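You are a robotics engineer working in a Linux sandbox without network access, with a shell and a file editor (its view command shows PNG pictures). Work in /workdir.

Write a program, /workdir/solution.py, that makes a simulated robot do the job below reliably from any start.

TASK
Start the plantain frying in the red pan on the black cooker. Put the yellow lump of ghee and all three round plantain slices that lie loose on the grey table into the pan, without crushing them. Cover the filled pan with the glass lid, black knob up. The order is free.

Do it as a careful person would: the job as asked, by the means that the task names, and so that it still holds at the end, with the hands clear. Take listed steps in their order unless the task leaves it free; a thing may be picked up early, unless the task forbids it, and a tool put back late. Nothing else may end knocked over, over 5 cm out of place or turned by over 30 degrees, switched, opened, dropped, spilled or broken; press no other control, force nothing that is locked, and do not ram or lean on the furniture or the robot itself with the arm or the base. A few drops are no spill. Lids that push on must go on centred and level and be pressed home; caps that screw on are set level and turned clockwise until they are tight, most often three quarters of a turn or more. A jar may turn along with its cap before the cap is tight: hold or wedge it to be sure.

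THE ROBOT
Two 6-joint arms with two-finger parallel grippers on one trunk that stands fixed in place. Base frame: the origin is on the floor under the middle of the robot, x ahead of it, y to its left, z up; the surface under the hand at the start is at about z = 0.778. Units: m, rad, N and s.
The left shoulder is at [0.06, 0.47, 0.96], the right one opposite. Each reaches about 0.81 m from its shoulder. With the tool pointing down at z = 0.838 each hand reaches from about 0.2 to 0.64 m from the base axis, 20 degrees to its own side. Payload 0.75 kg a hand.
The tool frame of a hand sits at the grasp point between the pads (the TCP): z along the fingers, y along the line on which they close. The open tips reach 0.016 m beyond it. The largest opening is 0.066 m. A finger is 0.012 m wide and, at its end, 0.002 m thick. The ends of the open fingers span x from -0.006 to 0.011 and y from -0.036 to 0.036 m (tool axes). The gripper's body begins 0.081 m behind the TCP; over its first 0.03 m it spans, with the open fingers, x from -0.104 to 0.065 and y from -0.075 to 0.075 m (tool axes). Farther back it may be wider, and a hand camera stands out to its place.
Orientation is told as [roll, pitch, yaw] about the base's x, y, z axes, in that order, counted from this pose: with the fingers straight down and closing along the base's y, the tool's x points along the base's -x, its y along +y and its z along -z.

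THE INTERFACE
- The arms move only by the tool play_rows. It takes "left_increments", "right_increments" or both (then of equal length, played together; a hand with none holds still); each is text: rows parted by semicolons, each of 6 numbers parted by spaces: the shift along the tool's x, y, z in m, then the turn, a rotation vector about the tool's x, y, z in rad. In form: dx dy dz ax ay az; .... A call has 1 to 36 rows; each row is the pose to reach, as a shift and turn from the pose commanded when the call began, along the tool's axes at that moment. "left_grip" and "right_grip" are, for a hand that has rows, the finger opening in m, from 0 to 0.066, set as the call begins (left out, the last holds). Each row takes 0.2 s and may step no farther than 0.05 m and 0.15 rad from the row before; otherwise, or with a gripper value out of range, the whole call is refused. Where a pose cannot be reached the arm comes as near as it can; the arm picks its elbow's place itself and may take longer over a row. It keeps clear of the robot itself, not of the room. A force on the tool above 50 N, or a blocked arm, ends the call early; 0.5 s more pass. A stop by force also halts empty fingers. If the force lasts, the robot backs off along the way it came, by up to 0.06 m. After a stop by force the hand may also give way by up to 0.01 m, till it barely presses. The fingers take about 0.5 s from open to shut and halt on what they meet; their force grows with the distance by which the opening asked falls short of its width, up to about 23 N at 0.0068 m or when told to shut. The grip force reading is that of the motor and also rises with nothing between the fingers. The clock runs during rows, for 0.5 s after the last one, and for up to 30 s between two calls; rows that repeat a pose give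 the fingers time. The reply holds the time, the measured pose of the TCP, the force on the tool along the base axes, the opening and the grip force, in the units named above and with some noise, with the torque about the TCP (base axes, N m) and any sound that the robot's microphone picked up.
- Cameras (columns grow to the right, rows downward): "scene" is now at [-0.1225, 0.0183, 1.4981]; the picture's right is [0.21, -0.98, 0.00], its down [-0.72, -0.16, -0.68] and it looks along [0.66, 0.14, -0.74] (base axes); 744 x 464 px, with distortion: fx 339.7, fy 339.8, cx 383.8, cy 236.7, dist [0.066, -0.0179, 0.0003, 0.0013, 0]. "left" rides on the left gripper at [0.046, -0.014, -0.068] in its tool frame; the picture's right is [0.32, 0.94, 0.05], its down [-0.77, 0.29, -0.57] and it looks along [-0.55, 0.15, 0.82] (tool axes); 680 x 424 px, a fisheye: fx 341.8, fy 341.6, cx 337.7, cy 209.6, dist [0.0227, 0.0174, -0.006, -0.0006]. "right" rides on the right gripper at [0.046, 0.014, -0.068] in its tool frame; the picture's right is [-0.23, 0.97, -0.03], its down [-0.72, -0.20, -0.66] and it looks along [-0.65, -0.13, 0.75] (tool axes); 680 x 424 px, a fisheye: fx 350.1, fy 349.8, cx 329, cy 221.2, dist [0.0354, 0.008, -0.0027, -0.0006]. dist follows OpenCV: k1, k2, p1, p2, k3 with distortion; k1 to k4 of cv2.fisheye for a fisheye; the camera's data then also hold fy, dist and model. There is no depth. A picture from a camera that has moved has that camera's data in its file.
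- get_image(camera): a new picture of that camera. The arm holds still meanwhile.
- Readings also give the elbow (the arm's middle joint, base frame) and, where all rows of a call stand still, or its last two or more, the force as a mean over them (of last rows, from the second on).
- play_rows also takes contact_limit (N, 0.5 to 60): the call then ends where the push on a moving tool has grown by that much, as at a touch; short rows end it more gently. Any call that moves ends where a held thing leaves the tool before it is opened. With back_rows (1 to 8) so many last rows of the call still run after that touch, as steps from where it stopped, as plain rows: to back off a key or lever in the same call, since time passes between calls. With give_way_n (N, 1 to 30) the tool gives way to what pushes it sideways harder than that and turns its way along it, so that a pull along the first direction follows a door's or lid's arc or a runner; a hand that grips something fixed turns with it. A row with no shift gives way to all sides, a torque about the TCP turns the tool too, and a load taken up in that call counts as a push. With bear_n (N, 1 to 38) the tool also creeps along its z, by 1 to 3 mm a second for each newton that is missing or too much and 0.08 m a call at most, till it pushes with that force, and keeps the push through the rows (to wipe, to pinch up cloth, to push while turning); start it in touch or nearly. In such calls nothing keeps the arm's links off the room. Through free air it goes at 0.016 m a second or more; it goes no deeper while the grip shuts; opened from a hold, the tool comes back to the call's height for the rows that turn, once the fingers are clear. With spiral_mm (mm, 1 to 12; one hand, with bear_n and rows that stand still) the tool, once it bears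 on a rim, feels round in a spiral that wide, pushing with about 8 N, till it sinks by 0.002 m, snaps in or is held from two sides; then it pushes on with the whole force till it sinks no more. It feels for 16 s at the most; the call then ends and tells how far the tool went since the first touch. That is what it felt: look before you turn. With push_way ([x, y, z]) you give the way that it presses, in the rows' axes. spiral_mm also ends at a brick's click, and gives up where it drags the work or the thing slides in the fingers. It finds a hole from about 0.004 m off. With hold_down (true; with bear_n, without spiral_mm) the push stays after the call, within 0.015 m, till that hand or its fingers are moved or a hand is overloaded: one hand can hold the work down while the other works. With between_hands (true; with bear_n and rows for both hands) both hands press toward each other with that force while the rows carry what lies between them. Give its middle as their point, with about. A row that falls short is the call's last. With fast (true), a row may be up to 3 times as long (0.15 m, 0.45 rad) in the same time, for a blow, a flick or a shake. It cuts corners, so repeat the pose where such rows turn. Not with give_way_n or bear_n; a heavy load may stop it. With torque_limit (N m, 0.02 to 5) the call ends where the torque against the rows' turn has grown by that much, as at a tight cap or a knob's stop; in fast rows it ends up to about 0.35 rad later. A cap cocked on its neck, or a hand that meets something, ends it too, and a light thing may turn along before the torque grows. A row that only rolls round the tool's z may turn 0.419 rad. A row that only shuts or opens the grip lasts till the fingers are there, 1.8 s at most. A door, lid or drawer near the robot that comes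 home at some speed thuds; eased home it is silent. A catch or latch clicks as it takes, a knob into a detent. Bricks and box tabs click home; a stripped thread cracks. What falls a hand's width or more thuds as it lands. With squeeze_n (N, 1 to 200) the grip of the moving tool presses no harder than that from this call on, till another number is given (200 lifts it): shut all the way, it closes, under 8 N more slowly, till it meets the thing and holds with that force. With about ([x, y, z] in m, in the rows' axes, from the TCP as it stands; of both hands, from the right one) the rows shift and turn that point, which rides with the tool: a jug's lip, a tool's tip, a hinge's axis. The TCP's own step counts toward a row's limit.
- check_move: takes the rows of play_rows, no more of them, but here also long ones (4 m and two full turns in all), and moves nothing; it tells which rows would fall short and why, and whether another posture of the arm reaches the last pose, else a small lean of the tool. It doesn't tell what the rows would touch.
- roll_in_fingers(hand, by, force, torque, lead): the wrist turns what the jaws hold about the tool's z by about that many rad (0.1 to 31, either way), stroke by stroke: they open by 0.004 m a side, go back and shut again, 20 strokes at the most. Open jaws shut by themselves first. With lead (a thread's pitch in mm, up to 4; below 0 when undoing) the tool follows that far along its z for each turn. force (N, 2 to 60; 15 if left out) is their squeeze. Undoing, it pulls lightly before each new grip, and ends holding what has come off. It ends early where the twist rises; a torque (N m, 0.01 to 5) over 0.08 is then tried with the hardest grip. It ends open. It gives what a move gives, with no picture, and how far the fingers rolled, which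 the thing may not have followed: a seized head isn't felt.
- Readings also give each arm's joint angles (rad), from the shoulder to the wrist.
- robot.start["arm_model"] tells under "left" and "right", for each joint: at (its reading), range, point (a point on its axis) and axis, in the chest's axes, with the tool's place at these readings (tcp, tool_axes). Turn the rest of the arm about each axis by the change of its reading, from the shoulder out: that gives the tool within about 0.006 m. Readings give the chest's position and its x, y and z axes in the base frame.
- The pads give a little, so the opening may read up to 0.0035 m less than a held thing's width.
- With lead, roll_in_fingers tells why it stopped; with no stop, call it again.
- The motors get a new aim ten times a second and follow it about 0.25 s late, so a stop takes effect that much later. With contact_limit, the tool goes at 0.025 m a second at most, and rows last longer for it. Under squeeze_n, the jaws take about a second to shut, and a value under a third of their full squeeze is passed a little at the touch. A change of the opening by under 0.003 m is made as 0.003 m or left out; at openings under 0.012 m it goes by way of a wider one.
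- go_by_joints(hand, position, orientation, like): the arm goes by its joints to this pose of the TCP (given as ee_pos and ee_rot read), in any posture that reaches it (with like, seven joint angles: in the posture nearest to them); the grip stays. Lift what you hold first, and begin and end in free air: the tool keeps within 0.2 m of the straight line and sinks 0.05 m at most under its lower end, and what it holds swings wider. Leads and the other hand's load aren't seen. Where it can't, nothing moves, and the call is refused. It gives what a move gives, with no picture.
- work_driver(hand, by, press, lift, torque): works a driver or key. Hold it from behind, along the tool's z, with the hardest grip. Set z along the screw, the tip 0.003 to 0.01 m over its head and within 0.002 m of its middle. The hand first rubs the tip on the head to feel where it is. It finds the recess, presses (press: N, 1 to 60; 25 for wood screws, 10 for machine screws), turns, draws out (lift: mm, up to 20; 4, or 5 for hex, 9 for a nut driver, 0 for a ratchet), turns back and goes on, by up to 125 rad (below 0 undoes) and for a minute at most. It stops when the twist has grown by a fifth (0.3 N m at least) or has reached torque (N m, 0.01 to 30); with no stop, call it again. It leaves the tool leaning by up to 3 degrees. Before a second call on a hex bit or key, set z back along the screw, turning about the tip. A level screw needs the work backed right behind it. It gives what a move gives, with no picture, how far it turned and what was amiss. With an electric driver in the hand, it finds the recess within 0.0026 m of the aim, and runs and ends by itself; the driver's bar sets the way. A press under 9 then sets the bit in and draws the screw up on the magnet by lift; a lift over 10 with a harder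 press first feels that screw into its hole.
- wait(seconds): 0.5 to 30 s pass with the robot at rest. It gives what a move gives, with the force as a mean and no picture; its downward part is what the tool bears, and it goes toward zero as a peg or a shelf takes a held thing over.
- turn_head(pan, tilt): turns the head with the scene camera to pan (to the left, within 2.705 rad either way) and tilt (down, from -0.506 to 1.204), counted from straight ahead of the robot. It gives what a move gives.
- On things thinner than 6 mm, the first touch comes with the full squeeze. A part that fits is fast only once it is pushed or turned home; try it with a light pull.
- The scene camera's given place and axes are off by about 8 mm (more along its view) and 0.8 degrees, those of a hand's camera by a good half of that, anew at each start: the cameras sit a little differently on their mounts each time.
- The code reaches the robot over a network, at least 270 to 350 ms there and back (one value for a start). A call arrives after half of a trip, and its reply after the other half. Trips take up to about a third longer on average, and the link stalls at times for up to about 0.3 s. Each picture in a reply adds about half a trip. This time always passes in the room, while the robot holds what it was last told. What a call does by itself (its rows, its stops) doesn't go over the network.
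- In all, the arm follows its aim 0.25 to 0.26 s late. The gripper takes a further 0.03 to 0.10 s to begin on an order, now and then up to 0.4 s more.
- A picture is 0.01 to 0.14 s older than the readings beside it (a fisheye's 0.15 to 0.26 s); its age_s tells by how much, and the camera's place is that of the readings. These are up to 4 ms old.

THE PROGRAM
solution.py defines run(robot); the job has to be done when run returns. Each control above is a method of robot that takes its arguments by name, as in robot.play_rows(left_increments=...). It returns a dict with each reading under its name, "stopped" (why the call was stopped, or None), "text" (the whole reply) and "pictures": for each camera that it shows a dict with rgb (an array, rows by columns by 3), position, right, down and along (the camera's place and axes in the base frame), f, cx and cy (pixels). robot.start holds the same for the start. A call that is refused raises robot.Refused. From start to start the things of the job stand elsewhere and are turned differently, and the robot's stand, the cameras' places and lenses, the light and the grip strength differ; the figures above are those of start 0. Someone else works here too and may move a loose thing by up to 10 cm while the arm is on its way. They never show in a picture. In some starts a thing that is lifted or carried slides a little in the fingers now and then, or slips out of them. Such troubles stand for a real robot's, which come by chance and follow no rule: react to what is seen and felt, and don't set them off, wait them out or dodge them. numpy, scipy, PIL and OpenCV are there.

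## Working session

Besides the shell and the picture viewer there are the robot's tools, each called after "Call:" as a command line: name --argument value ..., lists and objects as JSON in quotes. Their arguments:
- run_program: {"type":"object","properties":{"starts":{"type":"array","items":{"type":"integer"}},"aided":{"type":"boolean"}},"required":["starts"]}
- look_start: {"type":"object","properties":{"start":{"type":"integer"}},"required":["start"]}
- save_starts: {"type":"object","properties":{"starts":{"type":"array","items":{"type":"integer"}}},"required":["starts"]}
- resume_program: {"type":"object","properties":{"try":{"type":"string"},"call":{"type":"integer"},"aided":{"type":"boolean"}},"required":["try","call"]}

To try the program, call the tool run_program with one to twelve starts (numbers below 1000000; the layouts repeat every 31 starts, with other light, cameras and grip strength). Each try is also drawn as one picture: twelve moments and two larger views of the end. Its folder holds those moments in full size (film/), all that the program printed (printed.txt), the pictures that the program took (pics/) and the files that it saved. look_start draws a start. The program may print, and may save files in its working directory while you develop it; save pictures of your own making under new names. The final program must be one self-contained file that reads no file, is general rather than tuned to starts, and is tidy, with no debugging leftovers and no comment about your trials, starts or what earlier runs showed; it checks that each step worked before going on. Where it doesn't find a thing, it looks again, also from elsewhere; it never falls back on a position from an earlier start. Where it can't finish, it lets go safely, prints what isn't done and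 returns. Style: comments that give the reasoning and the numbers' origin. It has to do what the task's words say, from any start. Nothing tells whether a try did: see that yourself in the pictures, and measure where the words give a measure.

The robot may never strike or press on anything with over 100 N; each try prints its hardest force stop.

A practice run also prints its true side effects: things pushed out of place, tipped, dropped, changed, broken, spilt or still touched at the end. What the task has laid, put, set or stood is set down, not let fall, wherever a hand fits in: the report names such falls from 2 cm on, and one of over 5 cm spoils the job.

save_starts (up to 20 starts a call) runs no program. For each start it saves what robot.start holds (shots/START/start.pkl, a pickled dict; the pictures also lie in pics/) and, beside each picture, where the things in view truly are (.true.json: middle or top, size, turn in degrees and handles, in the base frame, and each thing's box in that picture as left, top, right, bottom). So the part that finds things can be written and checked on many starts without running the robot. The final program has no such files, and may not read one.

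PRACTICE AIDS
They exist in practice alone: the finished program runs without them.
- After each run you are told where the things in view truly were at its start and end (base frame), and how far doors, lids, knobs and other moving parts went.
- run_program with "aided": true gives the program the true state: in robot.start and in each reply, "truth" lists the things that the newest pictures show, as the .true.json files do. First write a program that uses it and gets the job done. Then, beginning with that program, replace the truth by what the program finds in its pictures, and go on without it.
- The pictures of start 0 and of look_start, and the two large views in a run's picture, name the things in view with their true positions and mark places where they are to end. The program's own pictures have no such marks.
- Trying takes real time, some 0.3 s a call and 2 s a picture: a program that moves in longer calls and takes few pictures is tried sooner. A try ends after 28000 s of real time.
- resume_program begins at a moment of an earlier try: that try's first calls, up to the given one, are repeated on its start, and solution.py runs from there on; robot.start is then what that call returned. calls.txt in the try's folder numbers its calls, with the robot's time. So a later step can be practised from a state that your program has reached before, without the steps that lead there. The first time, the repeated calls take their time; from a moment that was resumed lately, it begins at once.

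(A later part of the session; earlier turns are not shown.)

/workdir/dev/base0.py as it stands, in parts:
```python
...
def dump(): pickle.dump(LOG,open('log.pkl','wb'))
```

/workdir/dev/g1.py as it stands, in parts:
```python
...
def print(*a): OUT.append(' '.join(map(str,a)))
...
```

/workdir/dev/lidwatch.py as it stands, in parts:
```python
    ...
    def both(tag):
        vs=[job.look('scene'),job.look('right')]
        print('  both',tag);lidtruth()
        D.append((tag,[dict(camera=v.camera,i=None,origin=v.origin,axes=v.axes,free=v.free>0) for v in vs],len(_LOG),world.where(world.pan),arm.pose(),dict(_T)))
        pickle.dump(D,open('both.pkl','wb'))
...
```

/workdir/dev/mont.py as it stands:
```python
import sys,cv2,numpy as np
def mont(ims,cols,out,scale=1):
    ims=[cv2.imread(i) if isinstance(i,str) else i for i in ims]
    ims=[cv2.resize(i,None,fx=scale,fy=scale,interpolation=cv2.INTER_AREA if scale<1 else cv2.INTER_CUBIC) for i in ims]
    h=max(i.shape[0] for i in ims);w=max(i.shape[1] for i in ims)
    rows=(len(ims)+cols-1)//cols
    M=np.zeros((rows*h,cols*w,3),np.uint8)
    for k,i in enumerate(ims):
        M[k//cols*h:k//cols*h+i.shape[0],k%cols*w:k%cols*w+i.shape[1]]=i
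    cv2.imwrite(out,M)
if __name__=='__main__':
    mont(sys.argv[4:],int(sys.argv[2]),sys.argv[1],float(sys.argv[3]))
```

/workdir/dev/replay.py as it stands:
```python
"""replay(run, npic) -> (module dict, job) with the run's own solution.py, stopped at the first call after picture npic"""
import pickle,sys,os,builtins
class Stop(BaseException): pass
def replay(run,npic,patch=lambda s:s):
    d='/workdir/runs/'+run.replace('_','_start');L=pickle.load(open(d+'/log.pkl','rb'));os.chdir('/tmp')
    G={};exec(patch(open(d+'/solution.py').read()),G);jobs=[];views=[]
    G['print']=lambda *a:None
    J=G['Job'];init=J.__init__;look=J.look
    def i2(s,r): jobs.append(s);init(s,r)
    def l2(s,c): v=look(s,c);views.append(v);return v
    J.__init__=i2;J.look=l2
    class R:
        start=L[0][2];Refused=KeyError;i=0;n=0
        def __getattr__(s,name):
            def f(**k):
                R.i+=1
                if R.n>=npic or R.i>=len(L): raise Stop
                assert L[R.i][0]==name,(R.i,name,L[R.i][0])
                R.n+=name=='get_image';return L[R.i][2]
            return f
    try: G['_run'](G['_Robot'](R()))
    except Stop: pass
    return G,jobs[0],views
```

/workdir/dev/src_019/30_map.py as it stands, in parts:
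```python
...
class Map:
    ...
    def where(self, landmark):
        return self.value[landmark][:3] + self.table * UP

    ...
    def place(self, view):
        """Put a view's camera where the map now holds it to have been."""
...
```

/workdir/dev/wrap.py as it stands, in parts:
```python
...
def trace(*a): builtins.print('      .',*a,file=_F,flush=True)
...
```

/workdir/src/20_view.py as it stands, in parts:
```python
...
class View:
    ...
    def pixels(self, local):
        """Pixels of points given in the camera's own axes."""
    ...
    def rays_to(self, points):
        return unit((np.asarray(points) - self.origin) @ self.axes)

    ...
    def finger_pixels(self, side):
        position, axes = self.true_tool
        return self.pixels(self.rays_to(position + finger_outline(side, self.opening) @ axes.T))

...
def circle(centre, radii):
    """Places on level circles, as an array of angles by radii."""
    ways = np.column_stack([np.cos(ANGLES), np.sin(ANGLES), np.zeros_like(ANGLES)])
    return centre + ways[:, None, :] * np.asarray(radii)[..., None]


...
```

View /workdir/dev/m1.png

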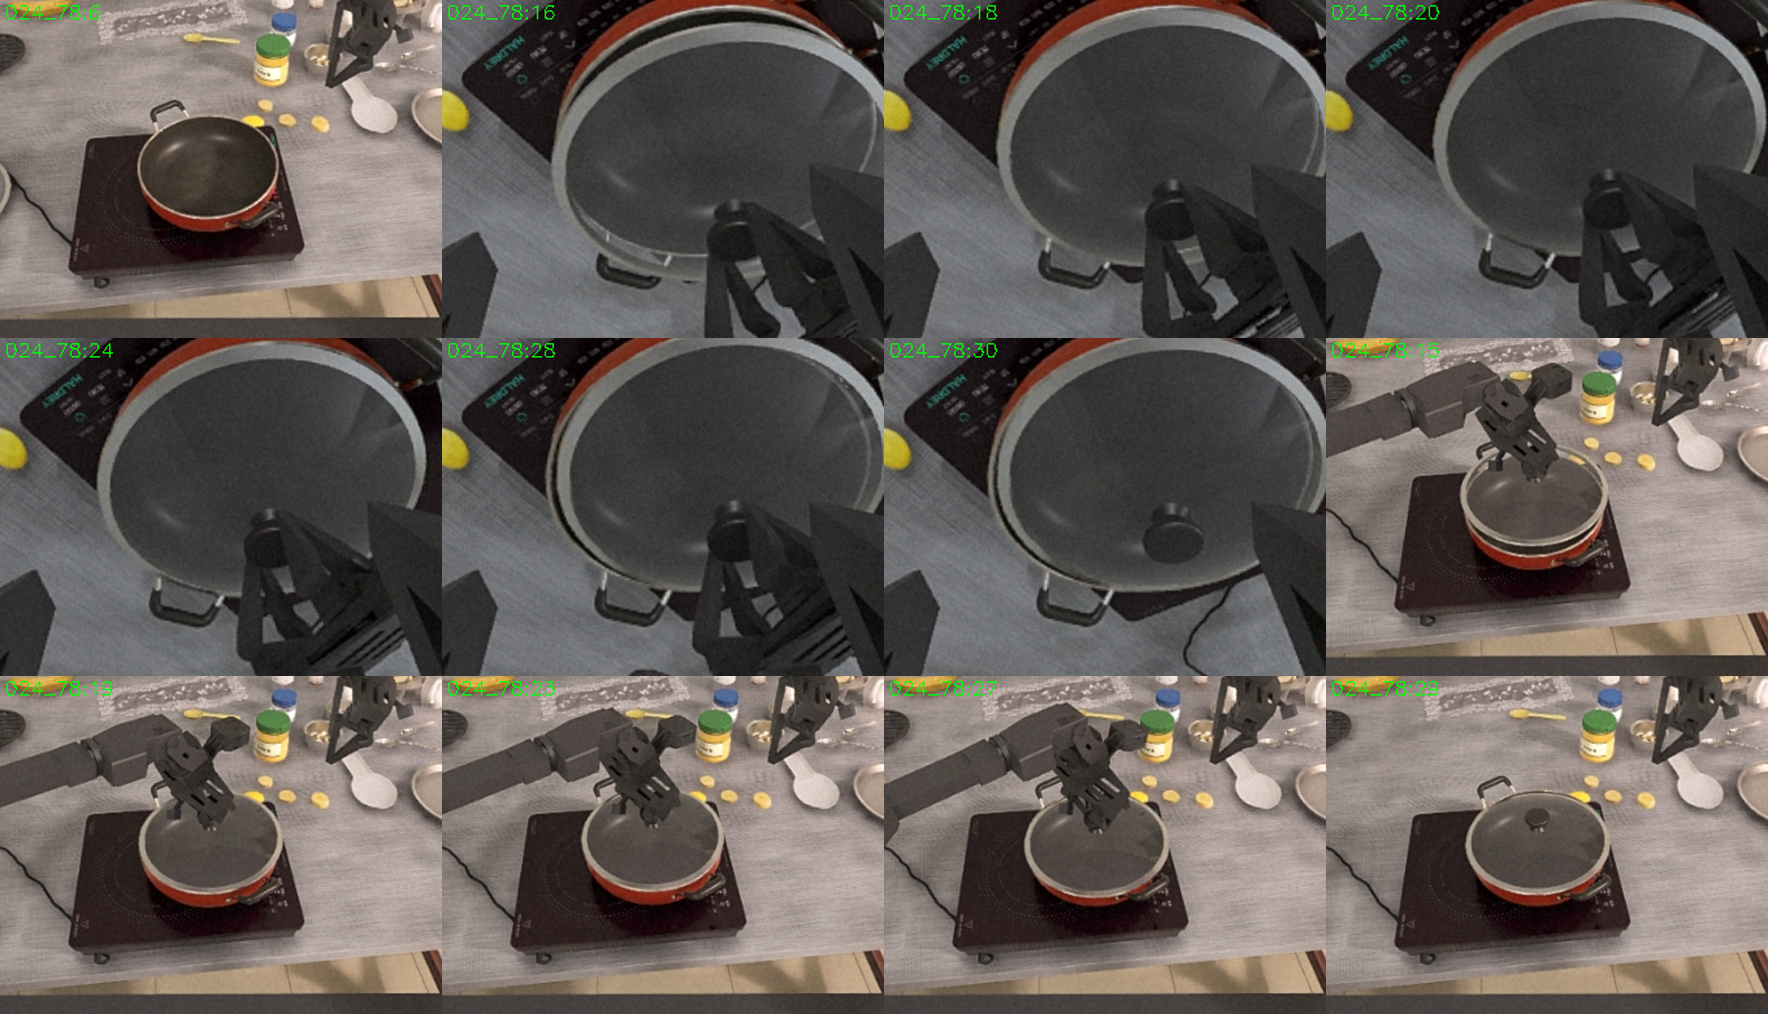

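Call:
run_program --starts '[76,18,22,26,29,4]' --aided true

```text
start 76: the program ran to its end; ended at 113 s after 93 calls; force stops 0; side effects: none; picture: runs/025_start76/film.png
truly, at the start (base frame, m): ghee lump middle [0.713, -0.159, 0.789]; red kadai pan middle [0.49, -0.024, 0.886], turned -107.0 degrees; plantain slice middle [0.72, -0.239, 0.785]; plantain slice middle [0.703, -0.311, 0.787]; plantain slice middle [0.773, -0.193, 0.786]; glass pan lid middle [0.488, 0.45, 0.811], turned -54.0 degrees; lock key middle [0.39, -0.182, 0.839], slid to -0.0 (shut 0.0, open 0.001); timer key middle [0.415, -0.18, 0.839], slid to -0.0 (shut 0.0, open 0.001); down key middle [0.437, -0.178, 0.839], slid to -0.0 (shut 0.0, open 0.001); induction cooker middle [0.477, -0.019, 0.81], turned 5.0 degrees
truly, at the end (base frame, m): ghee lump middle [0.713, -0.159, 0.789]; red kadai pan middle [0.489, -0.024, 0.886], turned -106.0 degrees; plantain slice middle [0.72, -0.239, 0.785]; plantain slice middle [0.703, -0.311, 0.787]; plantain slice middle [0.773, -0.193, 0.786]; glass pan lid middle [0.48, -0.027, 0.936], turned -158.0 degrees; down key middle [0.437, -0.178, 0.839], slid to -0.0 (shut 0.0, open 0.001); timer key middle [0.415, -0.18, 0.839], slid to -0.0 (shut 0.0, open 0.001); lock key middle [0.39, -0.182, 0.839], slid to -0.0 (shut 0.0, open 0.001); up key middle [0.551, -0.169, 0.839], slid to -0.0 (shut 0.0, open 0.001); menu key middle [0.575, -0.167, 0.839], slid to -0.0 (shut 0.0, open 0.001); power key middle [0.601, -0.165, 0.839], slid to -0.0 (shut 0.0, open 0.001); induction cooker middle [0.477, -0.019, 0.81], turned 5.0 degrees; socket switch middle [0.389, 0.792, 0.97], turned to 8.0 degrees (shut -8.0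, open 8.0); induction cooker cord middle [0.494, 0.442, 0.804]; induction cooker plug middle [0.463, 0.796, 0.97], turned 5.0 degrees
truly, parts that move: lock key slides from 0 (shut) to 1 (open) mm: -0 at the start, -0 to -0 on the way, -0 at the end; timer key slides from 0 (shut) to 1 (open) mm: -0 at the start, -0 to -0 on the way, -0 at the end; down key slides from 0 (shut) to 1 (open) mm: -0 at the start, -0 to -0 on the way, -0 at the end; socket switch turns from -8 (shut) to 8 (open) degrees: 8 at the start, 8 to 8 on the way, 8 at the end; up key slides from 0 (shut) to 1 (open) mm: -0 at the start, -0 to -0 on the way, -0 at the end; menu key slides from 0 (shut) to 1 (open) mm: -0 at the start, -0 to -0 on the way, -0 at the end; power key slides from 0 (shut) to 1 (open) mm: -0 at the start, -0 to -0 on the way, -0 at the end; kitchen scale tare button slides from 0 (shut) to 2 (open) mm: -0 at the start, -0 to -0 on the way, -0 at the end

start 18: the program ran to its end; ended at 121 s after 99 calls; force stops 0; side effects: none; picture: runs/025_start18/film.png
truly, at the start (base frame, m): ghee lump middle [0.682, -0.206, 0.79]; red kadai pan middle [0.507, -0.007, 0.887], turned 74.0 degrees; plantain slice middle [0.679, -0.286, 0.786]; plantain slice middle [0.653, -0.356, 0.788]; plantain slice middle [0.737, -0.247, 0.787]; glass pan lid middle [0.518, 0.372, 0.812], turned 174.0 degrees; lock key middle [0.359, -0.187, 0.84], slid to -0.0 (shut 0.0, open 0.001); timer key middle [0.384, -0.188, 0.84], slid to -0.0 (shut 0.0, open 0.001); down key middle [0.407, -0.189, 0.84], slid to -0.0 (shut 0.0, open 0.001); induction cooker middle [0.467, -0.036, 0.811], turned -3.0 degrees
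truly, at the end (base frame, m): ghee lump middle [0.682, -0.206, 0.79]; red kadai pan middle [0.506, -0.007, 0.887], turned 74.0 degrees; plantain slice middle [0.679, -0.286, 0.786]; plantain slice middle [0.653, -0.356, 0.788]; plantain slice middle [0.737, -0.247, 0.787]; glass pan lid middle [0.499, -0.012, 0.937], turned 86.0 degrees; up key middle [0.521, -0.195, 0.84], slid to -0.0 (shut 0.0, open 0.001); down key middle [0.407, -0.189, 0.84], slid to -0.0 (shut 0.0, open 0.001); menu key middle [0.544, -0.196, 0.84], slid to -0.0 (shut 0.0, open 0.001); timer key middle [0.384, -0.188, 0.84], slid to -0.0 (shut 0.0, open 0.001); power key middle [0.57, -0.197, 0.84], slid to -0.0 (shut 0.0, open 0.001); lock key middle [0.359, -0.187, 0.84], slid to -0.0 (shut 0.0, open 0.001); induction cooker middle [0.467, -0.036, 0.811], turned -3.0 degrees; socket switch middle [0.485, 0.779, 0.971], turned to 8.0 degrees (shut -8.0, open 8.0)
truly, parts that move: lock key slides from 0 (shut) to 1 (open) mm: -0 at the start, -0 to -0 on the way, -0 at the end; timer key slides from 0 (shut) to 1 (open) mm: -0 at the start, -0 to -0 on the way, -0 at the end; down key slides from 0 (shut) to 1 (open) mm: -0 at the start, -0 to -0 on the way, -0 at the end; socket switch turns from -8 (shut) to 8 (open) degrees: 8 at the start, 8 to 8 on the way, 8 at the end; up key slides from 0 (shut) to 1 (open) mm: -0 at the start, -0 to -0 on the way, -0 at the end; menu key slides from 0 (shut) to 1 (open) mm: -0 at the start, -0 to -0 on the way, -0 at the end; power key slides from 0 (shut) to 1 (open) mm: -0 at the start, -0 to -0 on the way, -0 at the end

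start 22: the program ran to its end; ended at 51 s after 33 calls; force stops 0; side effects: none; picture: runs/025_start22/film.png
truly, at the start (base frame, m): ghee lump middle [0.674, -0.278, 0.787]; red kadai pan middle [0.484, -0.02, 0.884], turned 164.0 degrees; plantain slice middle [0.668, -0.357, 0.784]; plantain slice middle [0.639, -0.426, 0.785]; plantain slice middle [0.728, -0.321, 0.784]; glass pan lid middle [0.568, 0.392, 0.809], turned -158.0 degrees; lock key middle [0.352, -0.245, 0.838], slid to -0.0 (shut 0.0, open 0.001); timer key middle [0.377, -0.247, 0.838], slid to -0.0 (shut 0.0, open 0.001); down key middle [0.4, -0.249, 0.838], slid to -0.0 (shut 0.0, open 0.001); induction cooker middle [0.467, -0.099, 0.808], turned -5.0 degrees; up key middle [0.513, -0.259, 0.838], slid to -0.0 (shut 0.0, open 0.001); menu key middle [0.537, -0.262, 0.838], slid to -0.0 (shut 0.0, open 0.001); power key middle [0.563, -0.264, 0.838], slid to -0.0 (shut 0.0, open 0.001)
truly, at the end (base frame, m): ghee lump middle [0.674, -0.278, 0.787]; red kadai pan middle [0.484, -0.02, 0.884], turned 164.0 degrees; plantain slice middle [0.668, -0.357, 0.784]; plantain slice middle [0.639, -0.426, 0.785]; plantain slice middle [0.728, -0.321, 0.784]; glass pan lid middle [0.563, 0.418, 0.809], turned -158.0 degrees; induction cooker cord middle [0.566, 0.356, 0.801]; induction cooker plug middle [0.592, 0.707, 0.968], turned -5.0 degrees; down key middle [0.4, -0.249, 0.838], slid to -0.0 (shut 0.0, open 0.001); socket switch middle [0.519, 0.715, 0.968], turned to 8.0 degrees (shut -8.0, open 8.0); timer key middle [0.377, -0.247, 0.838], slid to -0.0 (shut 0.0, open 0.001); up key middle [0.513, -0.259, 0.838], slid to -0.0 (shut 0.0, open 0.001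); lock key middle [0.352, -0.245, 0.838], slid to -0.0 (shut 0.0, open 0.001); menu key middle [0.537, -0.262, 0.838], slid to -0.0 (shut 0.0, open 0.001); power key middle [0.563, -0.264, 0.838], slid to -0.0 (shut 0.0, open 0.001); induction cooker middle [0.467, -0.099, 0.808], turned -5.0 degrees
truly, parts that move: lock key slides from 0 (shut) to 1 (open) mm: -0 at the start, -0 to -0 on the way, -0 at the end; timer key slides from 0 (shut) to 1 (open) mm: -0 at the start, -0 to -0 on the way, -0 at the end; down key slides from 0 (shut) to 1 (open) mm: -0 at the start, -0 to -0 on the way, -0 at the end; up key slides from 0 (shut) to 1 (open) mm: -0 at the start, -0 to -0 on the way, -0 at the end; menu key slides from 0 (shut) to 1 (open) mm: -0 at the start, -0 to -0 on the way, -0 at the end; power key slides from 0 (shut) to 1 (open) mm: -0 at the start, -0 to -0 on the way, -0 at the end; socket switch turns from -8 (shut) to 8 (open) degrees: 8 at the start, 8 to 8 on the way, 8 at the end
Crash Traceback (most recent call last):
  File "solution.py", line 1701, in run
    try: _run(_Robot(robot))
         ~~~~^^^^^^^^^^^^^^^
  File "solution.py", line 1718, in _run
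    job.rise(arm,0.6)
    ~~~~~~~~^^^^^^^^^
  File "solution.py", line 1083, in rise
    arm.swing_up(0.09, min(pace, 0.5))
    ~~~~~~~~~~~~^^^^^^^^^^^^^^^^^^^^^^
  File "solution.py", line 759, in swing_up
    self.play(self.shoulder + swing @ (position - self.shoulder), swing @ axes, pace)
    ~~~~~~~~~^^^^^^^^^^^^^^^^^^^^^^^^^^^^^^^^^^^^^^^^^^^^^^^^^^^^^^^^^^^^^^^^^^^^^^^^
  File "solution.py", line 715, in play
    self.call(ease[:, None] * whole)
    ~~~~~~~~~^^^^^^^^^^^^^^^^^^^^^^^
  File "solution.py", line 700, in call
    raise kind(f"the {self.hand} arm halted: {reason}")
<run_path>.Trouble: the left arm halted: stopped in row 6 (left hand): the held thing left the tool; the commanded pose is now the measured one

start 26: the program ran to its end; ended at 106 s after 88 calls; force stops 0; side effects: none; picture: runs/025_start26/film.png
truly, at the start (base frame, m): ghee lump middle [0.647, -0.17, 0.789]; red kadai pan middle [0.396, 0.004, 0.886], turned 1.0 degrees; plantain slice middle [0.651, -0.25, 0.786]; plantain slice middle [0.631, -0.322, 0.787]; plantain slice middle [0.706, -0.206, 0.786]; glass pan lid middle [0.401, 0.372, 0.811], turned -39.0 degrees; lock key middle [0.323, -0.179, 0.84], slid to -0.0 (shut 0.0, open 0.001); timer key middle [0.348, -0.178, 0.84], slid to -0.0 (shut 0.0, open 0.001); down key middle [0.371, -0.177, 0.84], slid to -0.0 (shut 0.0, open 0.001); induction cooker middle [0.418, -0.02, 0.811], turned 2.0 degrees; up key middle [0.485, -0.173, 0.84], slid to -0.0 (shut 0.0, open 0.001); induction cooker cord middle [0.29, 0.449, 0.808]
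truly, at the end (base frame, m): ghee lump middle [0.647, -0.17, 0.789]; red kadai pan middle [0.397, 0.003, 0.886], turned 2.0 degrees; plantain slice middle [0.651, -0.25, 0.786]; plantain slice middle [0.631, -0.322, 0.787]; plantain slice middle [0.706, -0.206, 0.786]; glass pan lid middle [0.391, -0.001, 0.937], turned -33.0 degrees; down key middle [0.371, -0.177, 0.84], slid to -0.0 (shut 0.0, open 0.001); timer key middle [0.348, -0.178, 0.84], slid to -0.0 (shut 0.0, open 0.001); lock key middle [0.323, -0.179, 0.84], slid to -0.0 (shut 0.0, open 0.001); up key middle [0.485, -0.173, 0.84], slid to -0.0 (shut 0.0, open 0.001); menu key middle [0.509, -0.172, 0.84], slid to -0.0 (shut 0.0, open 0.001); power key middle [0.535, -0.171, 0.84], slid to -0.0 (shut 0.0, open 0.001); induction cooker middle [0.418, -0.02, 0.811], turned 2.0 degrees; induction cooker cord middle [0.29, 0.449, 0.808]; socket switch middle [0.364, 0.794, 0.971], turned to 8.0 degrees (shut -8.0, open 8.0); induction cooker plug middle [0.438, 0.795, 0.971], turned 2.0 degrees
truly, parts that move: lock key slides from 0 (shut) to 1 (open) mm: -0 at the start, -0 to -0 on the way, -0 at the end; timer key slides from 0 (shut) to 1 (open) mm: -0 at the start, -0 to -0 on the way, -0 at the end; down key slides from 0 (shut) to 1 (open) mm: -0 at the start, -0 to -0 on the way, -0 at the end; up key slides from 0 (shut) to 1 (open) mm: -0 at the start, -0 to -0 on the way, -0 at the end; socket switch turns from -8 (shut) to 8 (open) degrees: 8 at the start, 8 to 8 on the way, 8 at the end; menu key slides from 0 (shut) to 1 (open) mm: -0 at the start, -0 to -0 on the way, -0 at the end; power key slides from 0 (shut) to 1 (open) mm: -0 at the start, -0 to -0 on the way, -0 at the end

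start 29: the program ran to its end; ended at 103 s after 85 calls; force stops 0; side effects: none; picture: runs/025_start29/film.png
truly, at the start (base frame, m): ghee lump middle [0.619, -0.216, 0.78]; red kadai pan middle [0.385, -0.057, 0.877], turned -85.0 degrees; plantain slice middle [0.616, -0.296, 0.776]; plantain slice middle [0.59, -0.366, 0.778]; plantain slice middle [0.674, -0.257, 0.776]; glass pan lid middle [0.363, 0.332, 0.802], turned -9.0 degrees; lock key middle [0.296, -0.197, 0.83], slid to -0.0 (shut 0.0, open 0.001); timer key middle [0.321, -0.198, 0.83], slid to -0.0 (shut 0.0, open 0.001); down key middle [0.344, -0.199, 0.83], slid to -0.0 (shut 0.0, open 0.001); menu key middle [0.481, -0.206, 0.83], slid to -0.0 (shut 0.0, open 0.001); induction cooker middle [0.404, -0.046, 0.801], turned -3.0 degrees; power key middle [0.507, -0.207, 0.83], slid to -0.0 (shut 0.0, open 0.001)
truly, at the end (base frame, m): ghee lump middle [0.619, -0.216, 0.78]; red kadai pan middle [0.386, -0.058, 0.877], turned -84.0 degrees; plantain slice middle [0.616, -0.296, 0.776]; plantain slice middle [0.59, -0.366, 0.778]; plantain slice middle [0.674, -0.257, 0.776]; glass pan lid middle [0.378, -0.061, 0.927], turned 13.0 degrees; down key middle [0.344, -0.199, 0.83], slid to -0.0 (shut 0.0, open 0.001); timer key middle [0.321, -0.198, 0.83], slid to -0.0 (shut 0.0, open 0.001); lock key middle [0.296, -0.197, 0.83], slid to -0.0 (shut 0.0, open 0.001); up key middle [0.457, -0.204, 0.83], slid to -0.0 (shut 0.0, open 0.001); menu key middle [0.481, -0.206, 0.83], slid to -0.0 (shut 0.0, open 0.001); power key middle [0.507, -0.207, 0.83], slid to -0.0 (shut 0.0, open 0.001); induction cooker middle [0.404, -0.046, 0.801], turned -3.0 degrees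; socket switch middle [0.422, 0.77, 0.961], turned to 8.0 degrees (shut -8.0, open 8.0); induction cooker plug middle [0.495, 0.764, 0.961], turned -3.0 degrees; induction cooker cord middle [0.456, 0.429, 0.79]
truly, parts that move: lock key slides from 0 (shut) to 1 (open) mm: -0 at the start, -0 to -0 on the way, -0 at the end; timer key slides from 0 (shut) to 1 (open) mm: -0 at the start, -0 to -0 on the way, -0 at the end; down key slides from 0 (shut) to 1 (open) mm: -0 at the start, -0 to -0 on the way, -0 at the end; menu key slides from 0 (shut) to 1 (open) mm: -0 at the start, -0 to -0 on the way, -0 at the end; power key slides from 0 (shut) to 1 (open) mm: -0 at the start, -0 to -0 on the way, -0 at the end; socket switch turns from -8 (shut) to 8 (open) degrees: 8 at the start, 8 to 8 on the way, 8 at the end; up key slides from 0 (shut) to 1 (open) mm: -0 at the start, -0 to -0 on the way, -0 at the end

start 4: the program ran to its end; ended at 112 s after 85 calls; force stops 0; side effects: none; picture: runs/025_start4/film.png
truly, at the start (base frame, m): ghee lump middle [0.648, -0.18, 0.785]; red kadai pan middle [0.404, 0.034, 0.882], turned 96.0 degrees; plantain slice middle [0.651, -0.26, 0.781]; plantain slice middle [0.63, -0.331, 0.783]; plantain slice middle [0.706, -0.217, 0.781]; glass pan lid middle [0.427, 0.484, 0.806], turned 172.0 degrees; lock key middle [0.324, -0.184, 0.835], slid to -0.0 (shut 0.0, open 0.001); timer key middle [0.349, -0.184, 0.835], slid to -0.0 (shut 0.0, open 0.001); down key middle [0.372, -0.183, 0.835], slid to -0.0 (shut 0.0, open 0.001); induction cooker middle [0.421, -0.026, 0.806], turned 1.0 degrees; menu key middle [0.51, -0.18, 0.835], slid to -0.0 (shut 0.0, open 0.001)
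truly, at the end (base frame, m): ghee lump middle [0.648, -0.18, 0.785]; red kadai pan middle [0.406, 0.031, 0.882], turned 97.0 degrees; plantain slice middle [0.651, -0.26, 0.781]; plantain slice middle [0.63, -0.331, 0.783]; plantain slice middle [0.706, -0.217, 0.781]; glass pan lid middle [0.397, 0.03, 0.932], turned 97.0 degrees; down key middle [0.372, -0.183, 0.835], slid to -0.0 (shut 0.0, open 0.001); timer key middle [0.349, -0.184, 0.835], slid to -0.0 (shut 0.0, open 0.001); lock key middle [0.324, -0.184, 0.835], slid to -0.0 (shut 0.0, open 0.001); up key middle [0.486, -0.18, 0.835], slid to -0.0 (shut 0.0, open 0.001); menu key middle [0.51, -0.18, 0.835], slid to -0.0 (shut 0.0, open 0.001); power key middle [0.536, -0.179, 0.835], slid to -0.0 (shut 0.0, open 0.001); induction cooker middle [0.421, -0.026, 0.806], turned 1.0 degrees; induction cooker cord middle [0.432, 0.438, 0.802]; socket switch middle [0.379, 0.789, 0.966], turned to 8.0 degrees (shut -8.0, open 8.0); induction cooker plug middle [0.453, 0.789, 0.966], turned 1.0 degrees
truly, parts that move: lock key slides from 0 (shut) to 1 (open) mm: -0 at the start, -0 to -0 on the way, -0 at the end; timer key slides from 0 (shut) to 1 (open) mm: -0 at the start, -0 to -0 on the way, -0 at the end; down key slides from 0 (shut) to 1 (open) mm: -0 at the start, -0 to -0 on the way, -0 at the end; menu key slides from 0 (shut) to 1 (open) mm: -0 at the start, -0 to -0 on the way, -0 at the end; socket switch turns from -8 (shut) to 8 (open) degrees: 8 at the start, 8 to 8 on the way, 8 at the end; up key slides from 0 (shut) to 1 (open) mm: -0 at the start, -0 to -0 on the way, -0 at the end; power key slides from 0 (shut) to 1 (open) mm: -0 at the start, -0 to -0 on the way, -0 at the end
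```

```bash
cd /workdir; tail -32 runs/025_start22/trace.txt | head -16 | cut -c1-200; for d in runs/025_*; do echo $d; grep -h "  up \|Trouble" $d/trace.txt; done
cat > dev/s1data.py <<'EOF'
import pickle,glob,numpy as np
O=[]
for f in sorted(glob.glob('/workdir/runs/02[45]_*/both.pkl')):
    D=pickle.load(open(f,'rb'));L=pickle.load(open(f.replace('both','log'),'rb'));S=[]
    for tag,vs,n,pan,pose,T in D:
        for v,e in zip(vs,L[n-2:n]): v['pic']=e[2]['pictures'][v['camera']]
        S.append((tag,vs,pan,pose,T['glass pan lid'] if 'glass pan lid' in T else None,T['red kadai pan']))
    if len(S)>3: O.append((f.split('/')[-2],S))
pickle.dump(O,open('/workdir/dev/s1.pkl','wb'));print(len(O));print(O[0][1][3][4],O[0][1][3][5])
EOF
python dev/s1data.py
```

```text
  report lid hover table 0.7 corner [-1.5  0.1  0.3] pan [-1.5  1.2  4.7] knob [ 3.3 -3.2 -0.4]
      . 39.4 l 4 cmd [0.5646 0.3906 0.8787] err [-5.8  0.  -5.8] [0.3 1.5 0.2] b 2.5 w 0.066 0.1 q [0.393, 0.497, 0.0, 1.667, -0.855, 0.892, 1.696] None
      . 40.7 l 2 cmd [0.5703 0.3901 0.8581] err [-4.6  0.2 -5.4] [0.3 1.1 0. ] b 2.5 w 0.066 0.0 q [0.387, 0.546, 0.0, 1.665, -0.906, 0.846, 1.77] None
      . 41.7 l 1 cmd [0.5696 0.3904 0.8499] err [-4.   0.1 -4.9] [0.1 0.8 0.2] b 2.3 w 0.066 0.1 q [0.387, 0.564, 0.0, 1.665, -0.915, 0.84, 1.785] None
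      . 42.8 l 1 cmd [0.5691 0.3905 0.8464] err [-3.7 -0.1 -5.5] [0.1 0.7 0.1] b 2.2 w 0.066 0.0 q [0.389, 0.572, 0.0, 1.665, -0.918, 0.836, 1.789] None
      . 43.8 l 1 cmd [0.5691 0.3905 0.8434] err [-4.3  0.2 -5. ] [0.2 0.9 0.2] b 2.7 w 0.066 0.0 q [0.389, 0.578, 0.0, 1.665, -0.918, 0.836, 1.791] None
      . 45.5 l 1 cmd [0.5691 0.3905 0.8434] err [-3.4  1.5 -5.8] [0.2 0.8 0.2] b 2.1 w 0.0412 21.8 q [0.386, 0.579, 0.0, 1.665, -0.922, 0.834, 1.792] None
  gripped knob [ 0.0005  0.0014 -0.0017] 0.0412 b 2.1
  [pic 12 call 31 left]
      . 48.0 l 6 cmd [0.5457 0.4269 0.8722] err [ -7.4  -0.2 -32. ] [0.8 3.7 0. ] b -7.7 w 0.0412 22.4 q [0.33, 0.496, 0.0, 1.794, -0.908, 0.806, 1.731] None
  sidestep [-0.0282  0.0351  0.0025]
      . 50.8 l 6 cmd [0.5533 0.4243 0.9606] err [ -3.9   1.2 -22.5] [0.8 2.9 0.2] b -0.0 w 0.0 16.3 q [0.326, 0.284, 0.0, 1.805, -0.913, 0.812, 1.731] stopped in row 6 (left hand): the held thing left
Crash Traceback (most recent call last):
  File "solution.py", line 1701, in run
    try: _run(_Robot(robot))
         ~~~~^^^^^^^^^^^^^^^
runs/025_start18
  up [-0.0038  0.0004  0.0171] F [-22.8, 24.4, -13.1]
  up [-0.0028  0.0005  0.0137] F [-25.6, 26.7, -14.0]
runs/025_start22
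<run_path>.Trouble: the left arm halted: stopped in row 6 (left hand): the held thing left the tool; the commanded pose is now the measured one
runs/025_start26
  up [-0.0008  0.0008  0.0263] F [-14.9, 21.6, -11.4]
  up [-0.0003  0.0002  0.0272] F [-17.9, 23.7, -13.2]
runs/025_start29
  up [-0.0001  0.0008  0.0254] F [-13.2, 24.3, -11.0]
  up [0.0003 0.0009 0.0299] F [-17.1, 27.0, -12.2]
runs/025_start4
  up [0.0009 0.001  0.0255] F [-17.7, 20.3, -13.3]
  up [-0.0014  0.0004  0.0248] F [-19.4, 22.9, -15.4]
runs/025_start76
  up [0.0001 0.0015 0.0176] F [-24.3, 27.2, -14.4]
  up [-0.0006  0.0011  0.0184] F [-26.3, 31.4, -15.9]
6
{'name': 'glass pan lid', 'centre': [0.424, 0.02, 0.938], 'size': [0.248, 0.248, 0.061], 'yaw': 72.0, 'tilt': 3, 'foot_top_z': [0.901, 0.975], 'handles': [[0.425, 0.019, 0.961]]} {'name': 'red kadai pan', 'centre': [0.427, 0.022, 0.879], 'size': [0.326, 0.242, 0.092], 'yaw': -144.0, 'tilt': 0, 'foot_top_z': [0.833, 0.924], 'handles': [[0.555, 0.107, 0.914], [0.299, -0.063, 0.914]]}
```

```bash
cd /workdir; grep -n "cord\|pic\|lid lean" runs/025_start22/trace.txt; python - <<'EOF'
import sys,cv2,glob
sys.path.insert(0,'dev')
from mont import mont
F=sorted(glob.glob('runs/025_start22/film/*.png'));print(F)
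P=sorted(glob.glob('runs/025_start22/pics/*.png'))
ims=[cv2.resize(cv2.imread(f),(640,400)) for f in P[-6:-5]+P[-3:]+F[-2:]]
mont(ims,3,'dev/m1.png',0.95)
EOF
```

```text
4:  [pic 1 call 3 left]
7:  [pic 2 call 6 right]
9:  [pic 3 call 8 scene]
13:  [pic 4 call 11 right]
18:  [pic 5 call 13 right]
22:  [pic 6 call 14 scene]
23:  [pic 7 call 15 right]
27:  [pic 8 call 16 scene]
30:  [pic 9 call 18 left]
35:  [pic 10 call 21 left]
39:  cord [ 1.7861 -3.1153  0.    ]
42:  lid lean 0.72 swing 0.90
47:  [pic 11 call 24 left]
57:  [pic 12 call 31 left]
['runs/025_start22/film/00_0s.png', 'runs/025_start22/film/01_8s.png', 'runs/025_start22/film/02_12s.png', 'runs/025_start22/film/03_17s.png', 'runs/025_start22/film/04_20s.png', 'runs/025_start22/film/05_21s.png', 'runs/025_start22/film/06_21s.png', 'runs/025_start22/film/07_30s.png', 'runs/025_start22/film/08_35s.png', 'runs/025_start22/film/09_41s.png', 'runs/025_start22/film/10_46s.png', 'runs/025_start22/film/11_51s.png']
```

View /workdir/dev/m1.png

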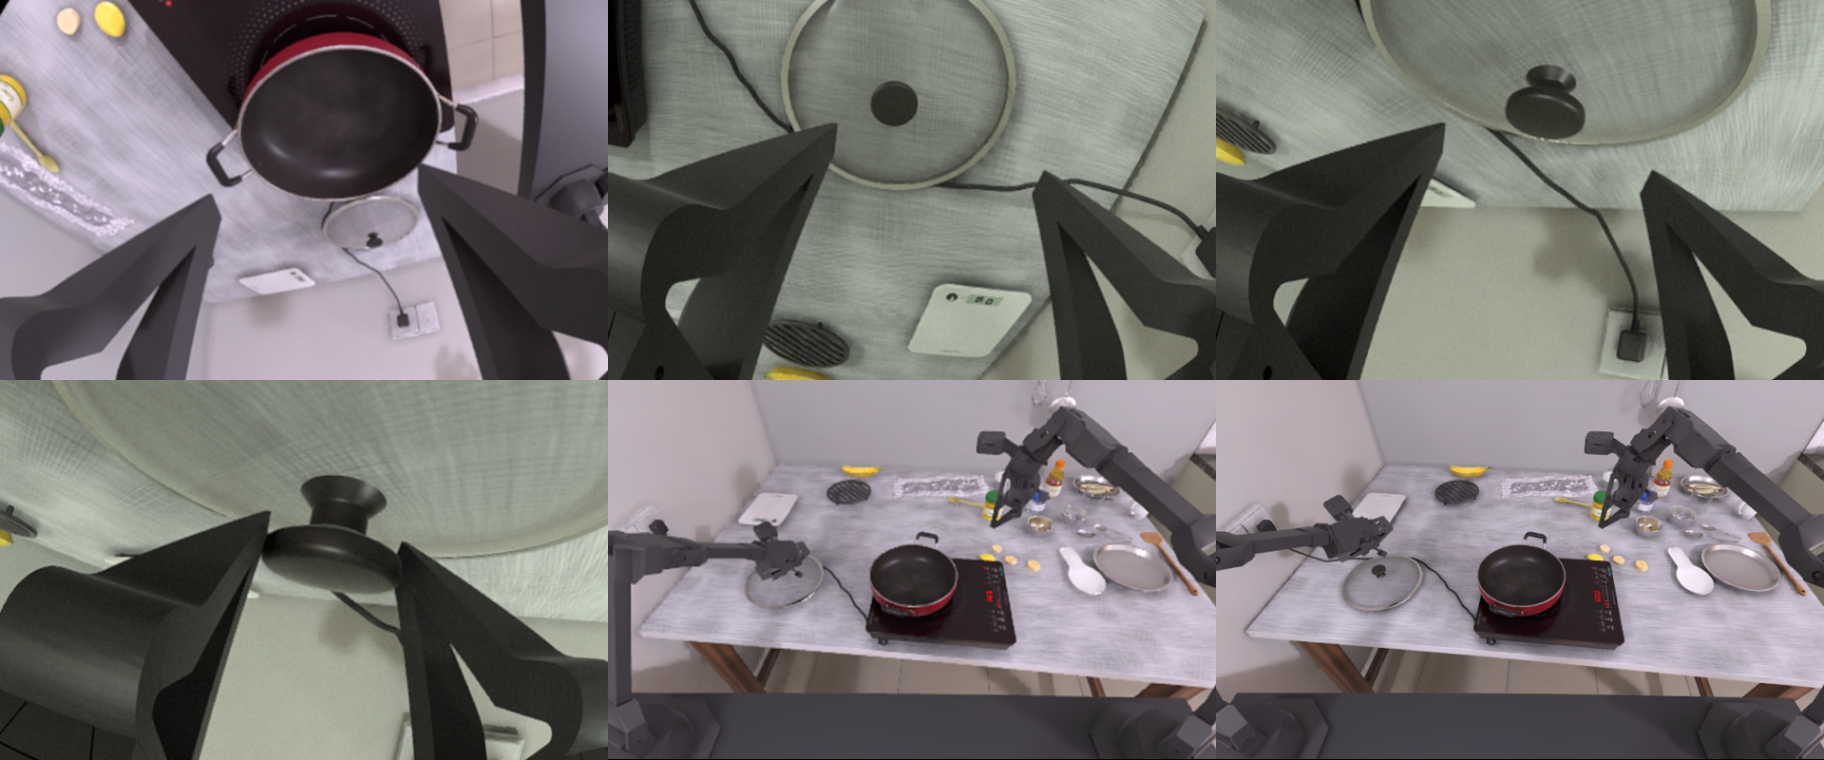

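```bash
cd /workdir; python - <<'EOF'
import sys,cv2,glob,re,pickle
sys.path.insert(0,'dev')
from mont import mont
ims=[]
for d in sorted(glob.glob('runs/01[67]_*')+glob.glob('runs/02[1-5]_*')):
    try: t=open(d+'/trace.txt').read()
    except: continue
    for m in list(re.finditer(r'lid lean (\S+).*?(\d+\.\d) q \[[^\n]*\n  gripped knob[^\n]*\] (\S+)[^\n]*\n  \[pic \d+ call (\d+) left',t,re.S))[:1]:
        L=pickle.load(open(d+'/log.pkl','rb'));im=L[int(m.group(4))][2]['pictures']['left']['rgb'][60:300,230:530,::-1].copy()
        im=cv2.convertScaleAbs(im,alpha=1.6)
        slip='SLIP' if 'held thing' in t[m.end():] else ''
        cv2.putText(im,'%s l%s F%s %s'%(d[5:].replace('start',''),m.group(1),m.group(2),slip),(3,14),0,.5,(0,0,255),1);ims.append(im)
print(len(ims));mont(ims[-28:],7,'dev/m1.png',0.88)
EOF
```

```text
25
```

View /workdir/dev/m1.png

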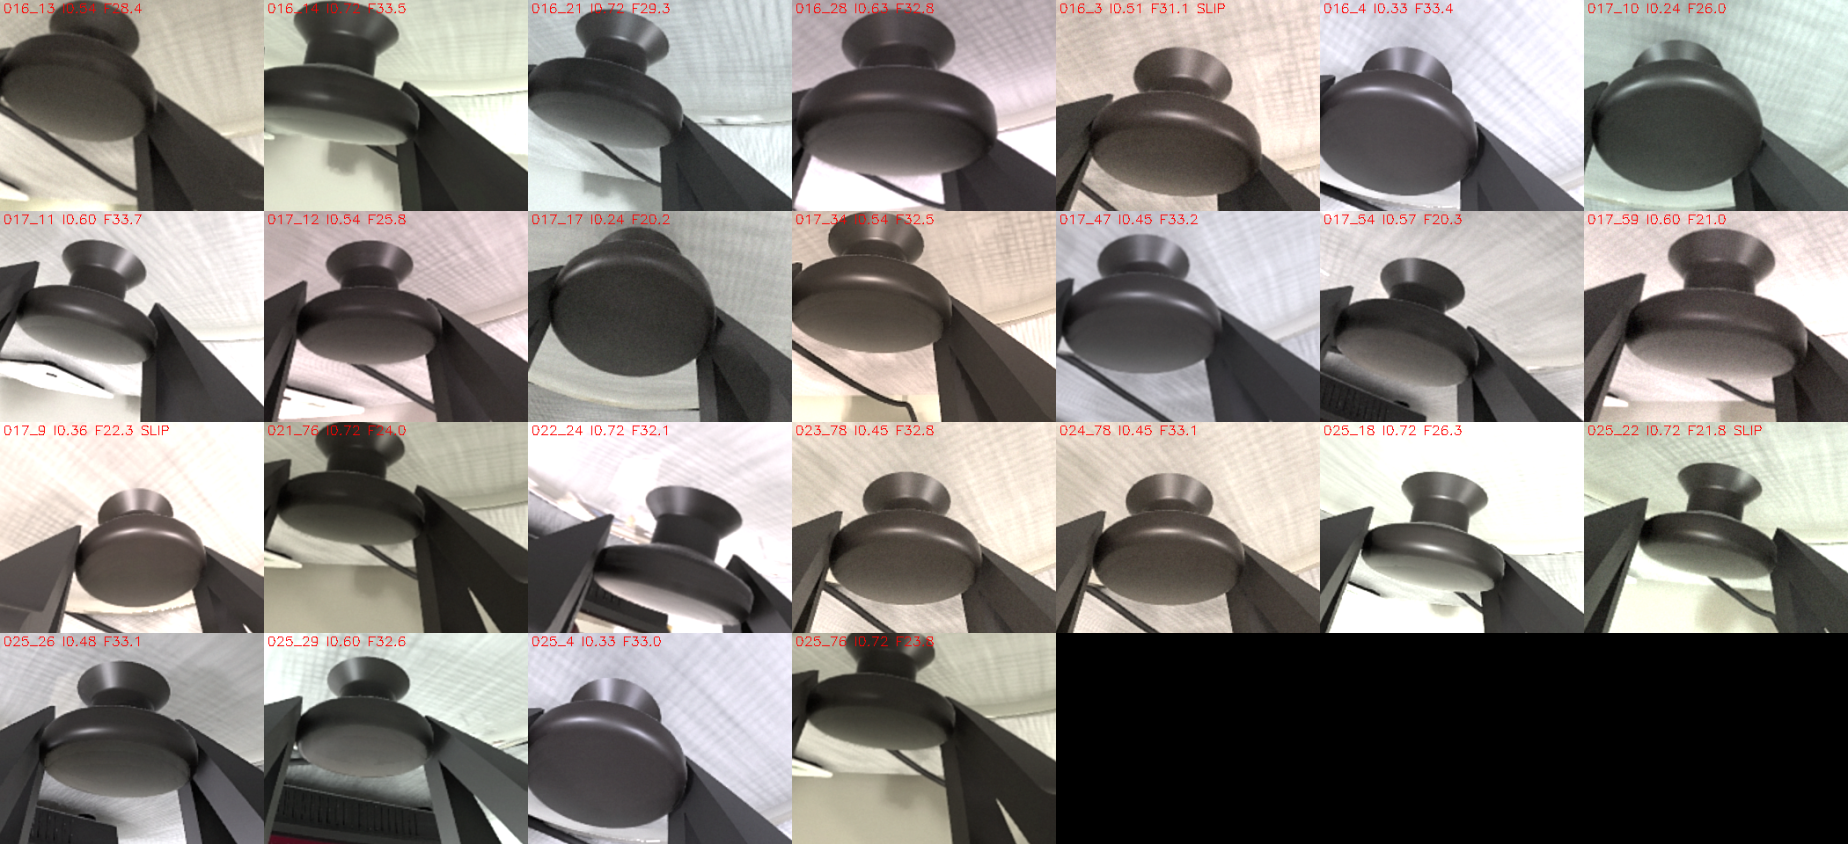

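```bash
cd /workdir; cat > dev/k1.py <<'EOF'
import sys,re,cv2,numpy as np,pickle
sys.path.insert(0,'/workdir/dev')
from replay import replay
from mont import mont
ims=[];O=[]
for run in sys.argv[1:]:
    t=open('/workdir/runs/'+run.replace('_','_start')+'/trace.txt').read()
    n=int(re.search(r'gripped knob[^\n]*\n  \[pic (\d+)',t).group(1))
    G,job,views=replay(run,n);W=job.map;k=W.where(W.knob)
    for v,half in ((views[-2],75),(views[-1],130)):
        W.place(v);im=np.clip(v.rgb[...,::-1]*230,0,255).astype(np.uint8).copy()
        c=v.pixels(v.rays_to(k));s=300/(2*half)
        M=np.array([[s,0,150-s*c[0]],[0,s,170-s*c[1]]]);im=cv2.warpAffine(im,M,(300,300))
        for dz,col in ((0,(0,0,255)),):
            for p in v.pixels(v.rays_to(G['circle'](k+dz*G['UP'],[0.021])[:,0])): cv2.circle(im,tuple(np.rint(M@[*p,1]).astype(int)),1,col,-1)
        for side in (1,-1):
            for p in v.finger_pixels(side)[:8]: cv2.circle(im,tuple(np.rint(M@[*p,1]).astype(int)),2,(0,255,0),-1)
        cv2.putText(im,run,(3,14),0,.5,(255,0,0),1);ims.append(im)
    p,a=views[-1].true_tool;print(run,'seat',((k-p)@a*1000).round(1),'err',((k-G['_T']['glass pan lid']['handles'][0])*1000).round(1))
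mont(ims,6,'/workdir/dev/m1.png',1)
EOF
python dev/k1.py 025_22 025_4 025_18 025_26 025_29 025_76 024_78 016_21 016_13
```

```text
025_22 seat [ 1.  -0.1 -0.1] err [-0.7 -1.2 -0.4]
025_4 seat [ 2.2 -0.5  1.4] err [ 7.6  3.3 -1.6]
025_18 seat [ 2.  -1.1  0.9] err [ 3. -3.  6.]
025_26 seat [ 2.4 -0.1 -0. ] err [ 6.4 -4.   1. ]
025_29 seat [ 2.8 -0.4  0.5] err [-0.7  0.8  1.8]
025_76 seat [ 2.7 -0.   1.7] err [ 6.5 -1.1  2.8]
024_78 seat [ 0.6 -0.6  1.7] err [-4.1  7.   3. ]
016_21 seat [2.3 0.5 1.1] err [ 8.4  1.5 13. ]
016_13 seat [1.9 2.7 2. ] err [-3.  -7.3 -0.2]
```

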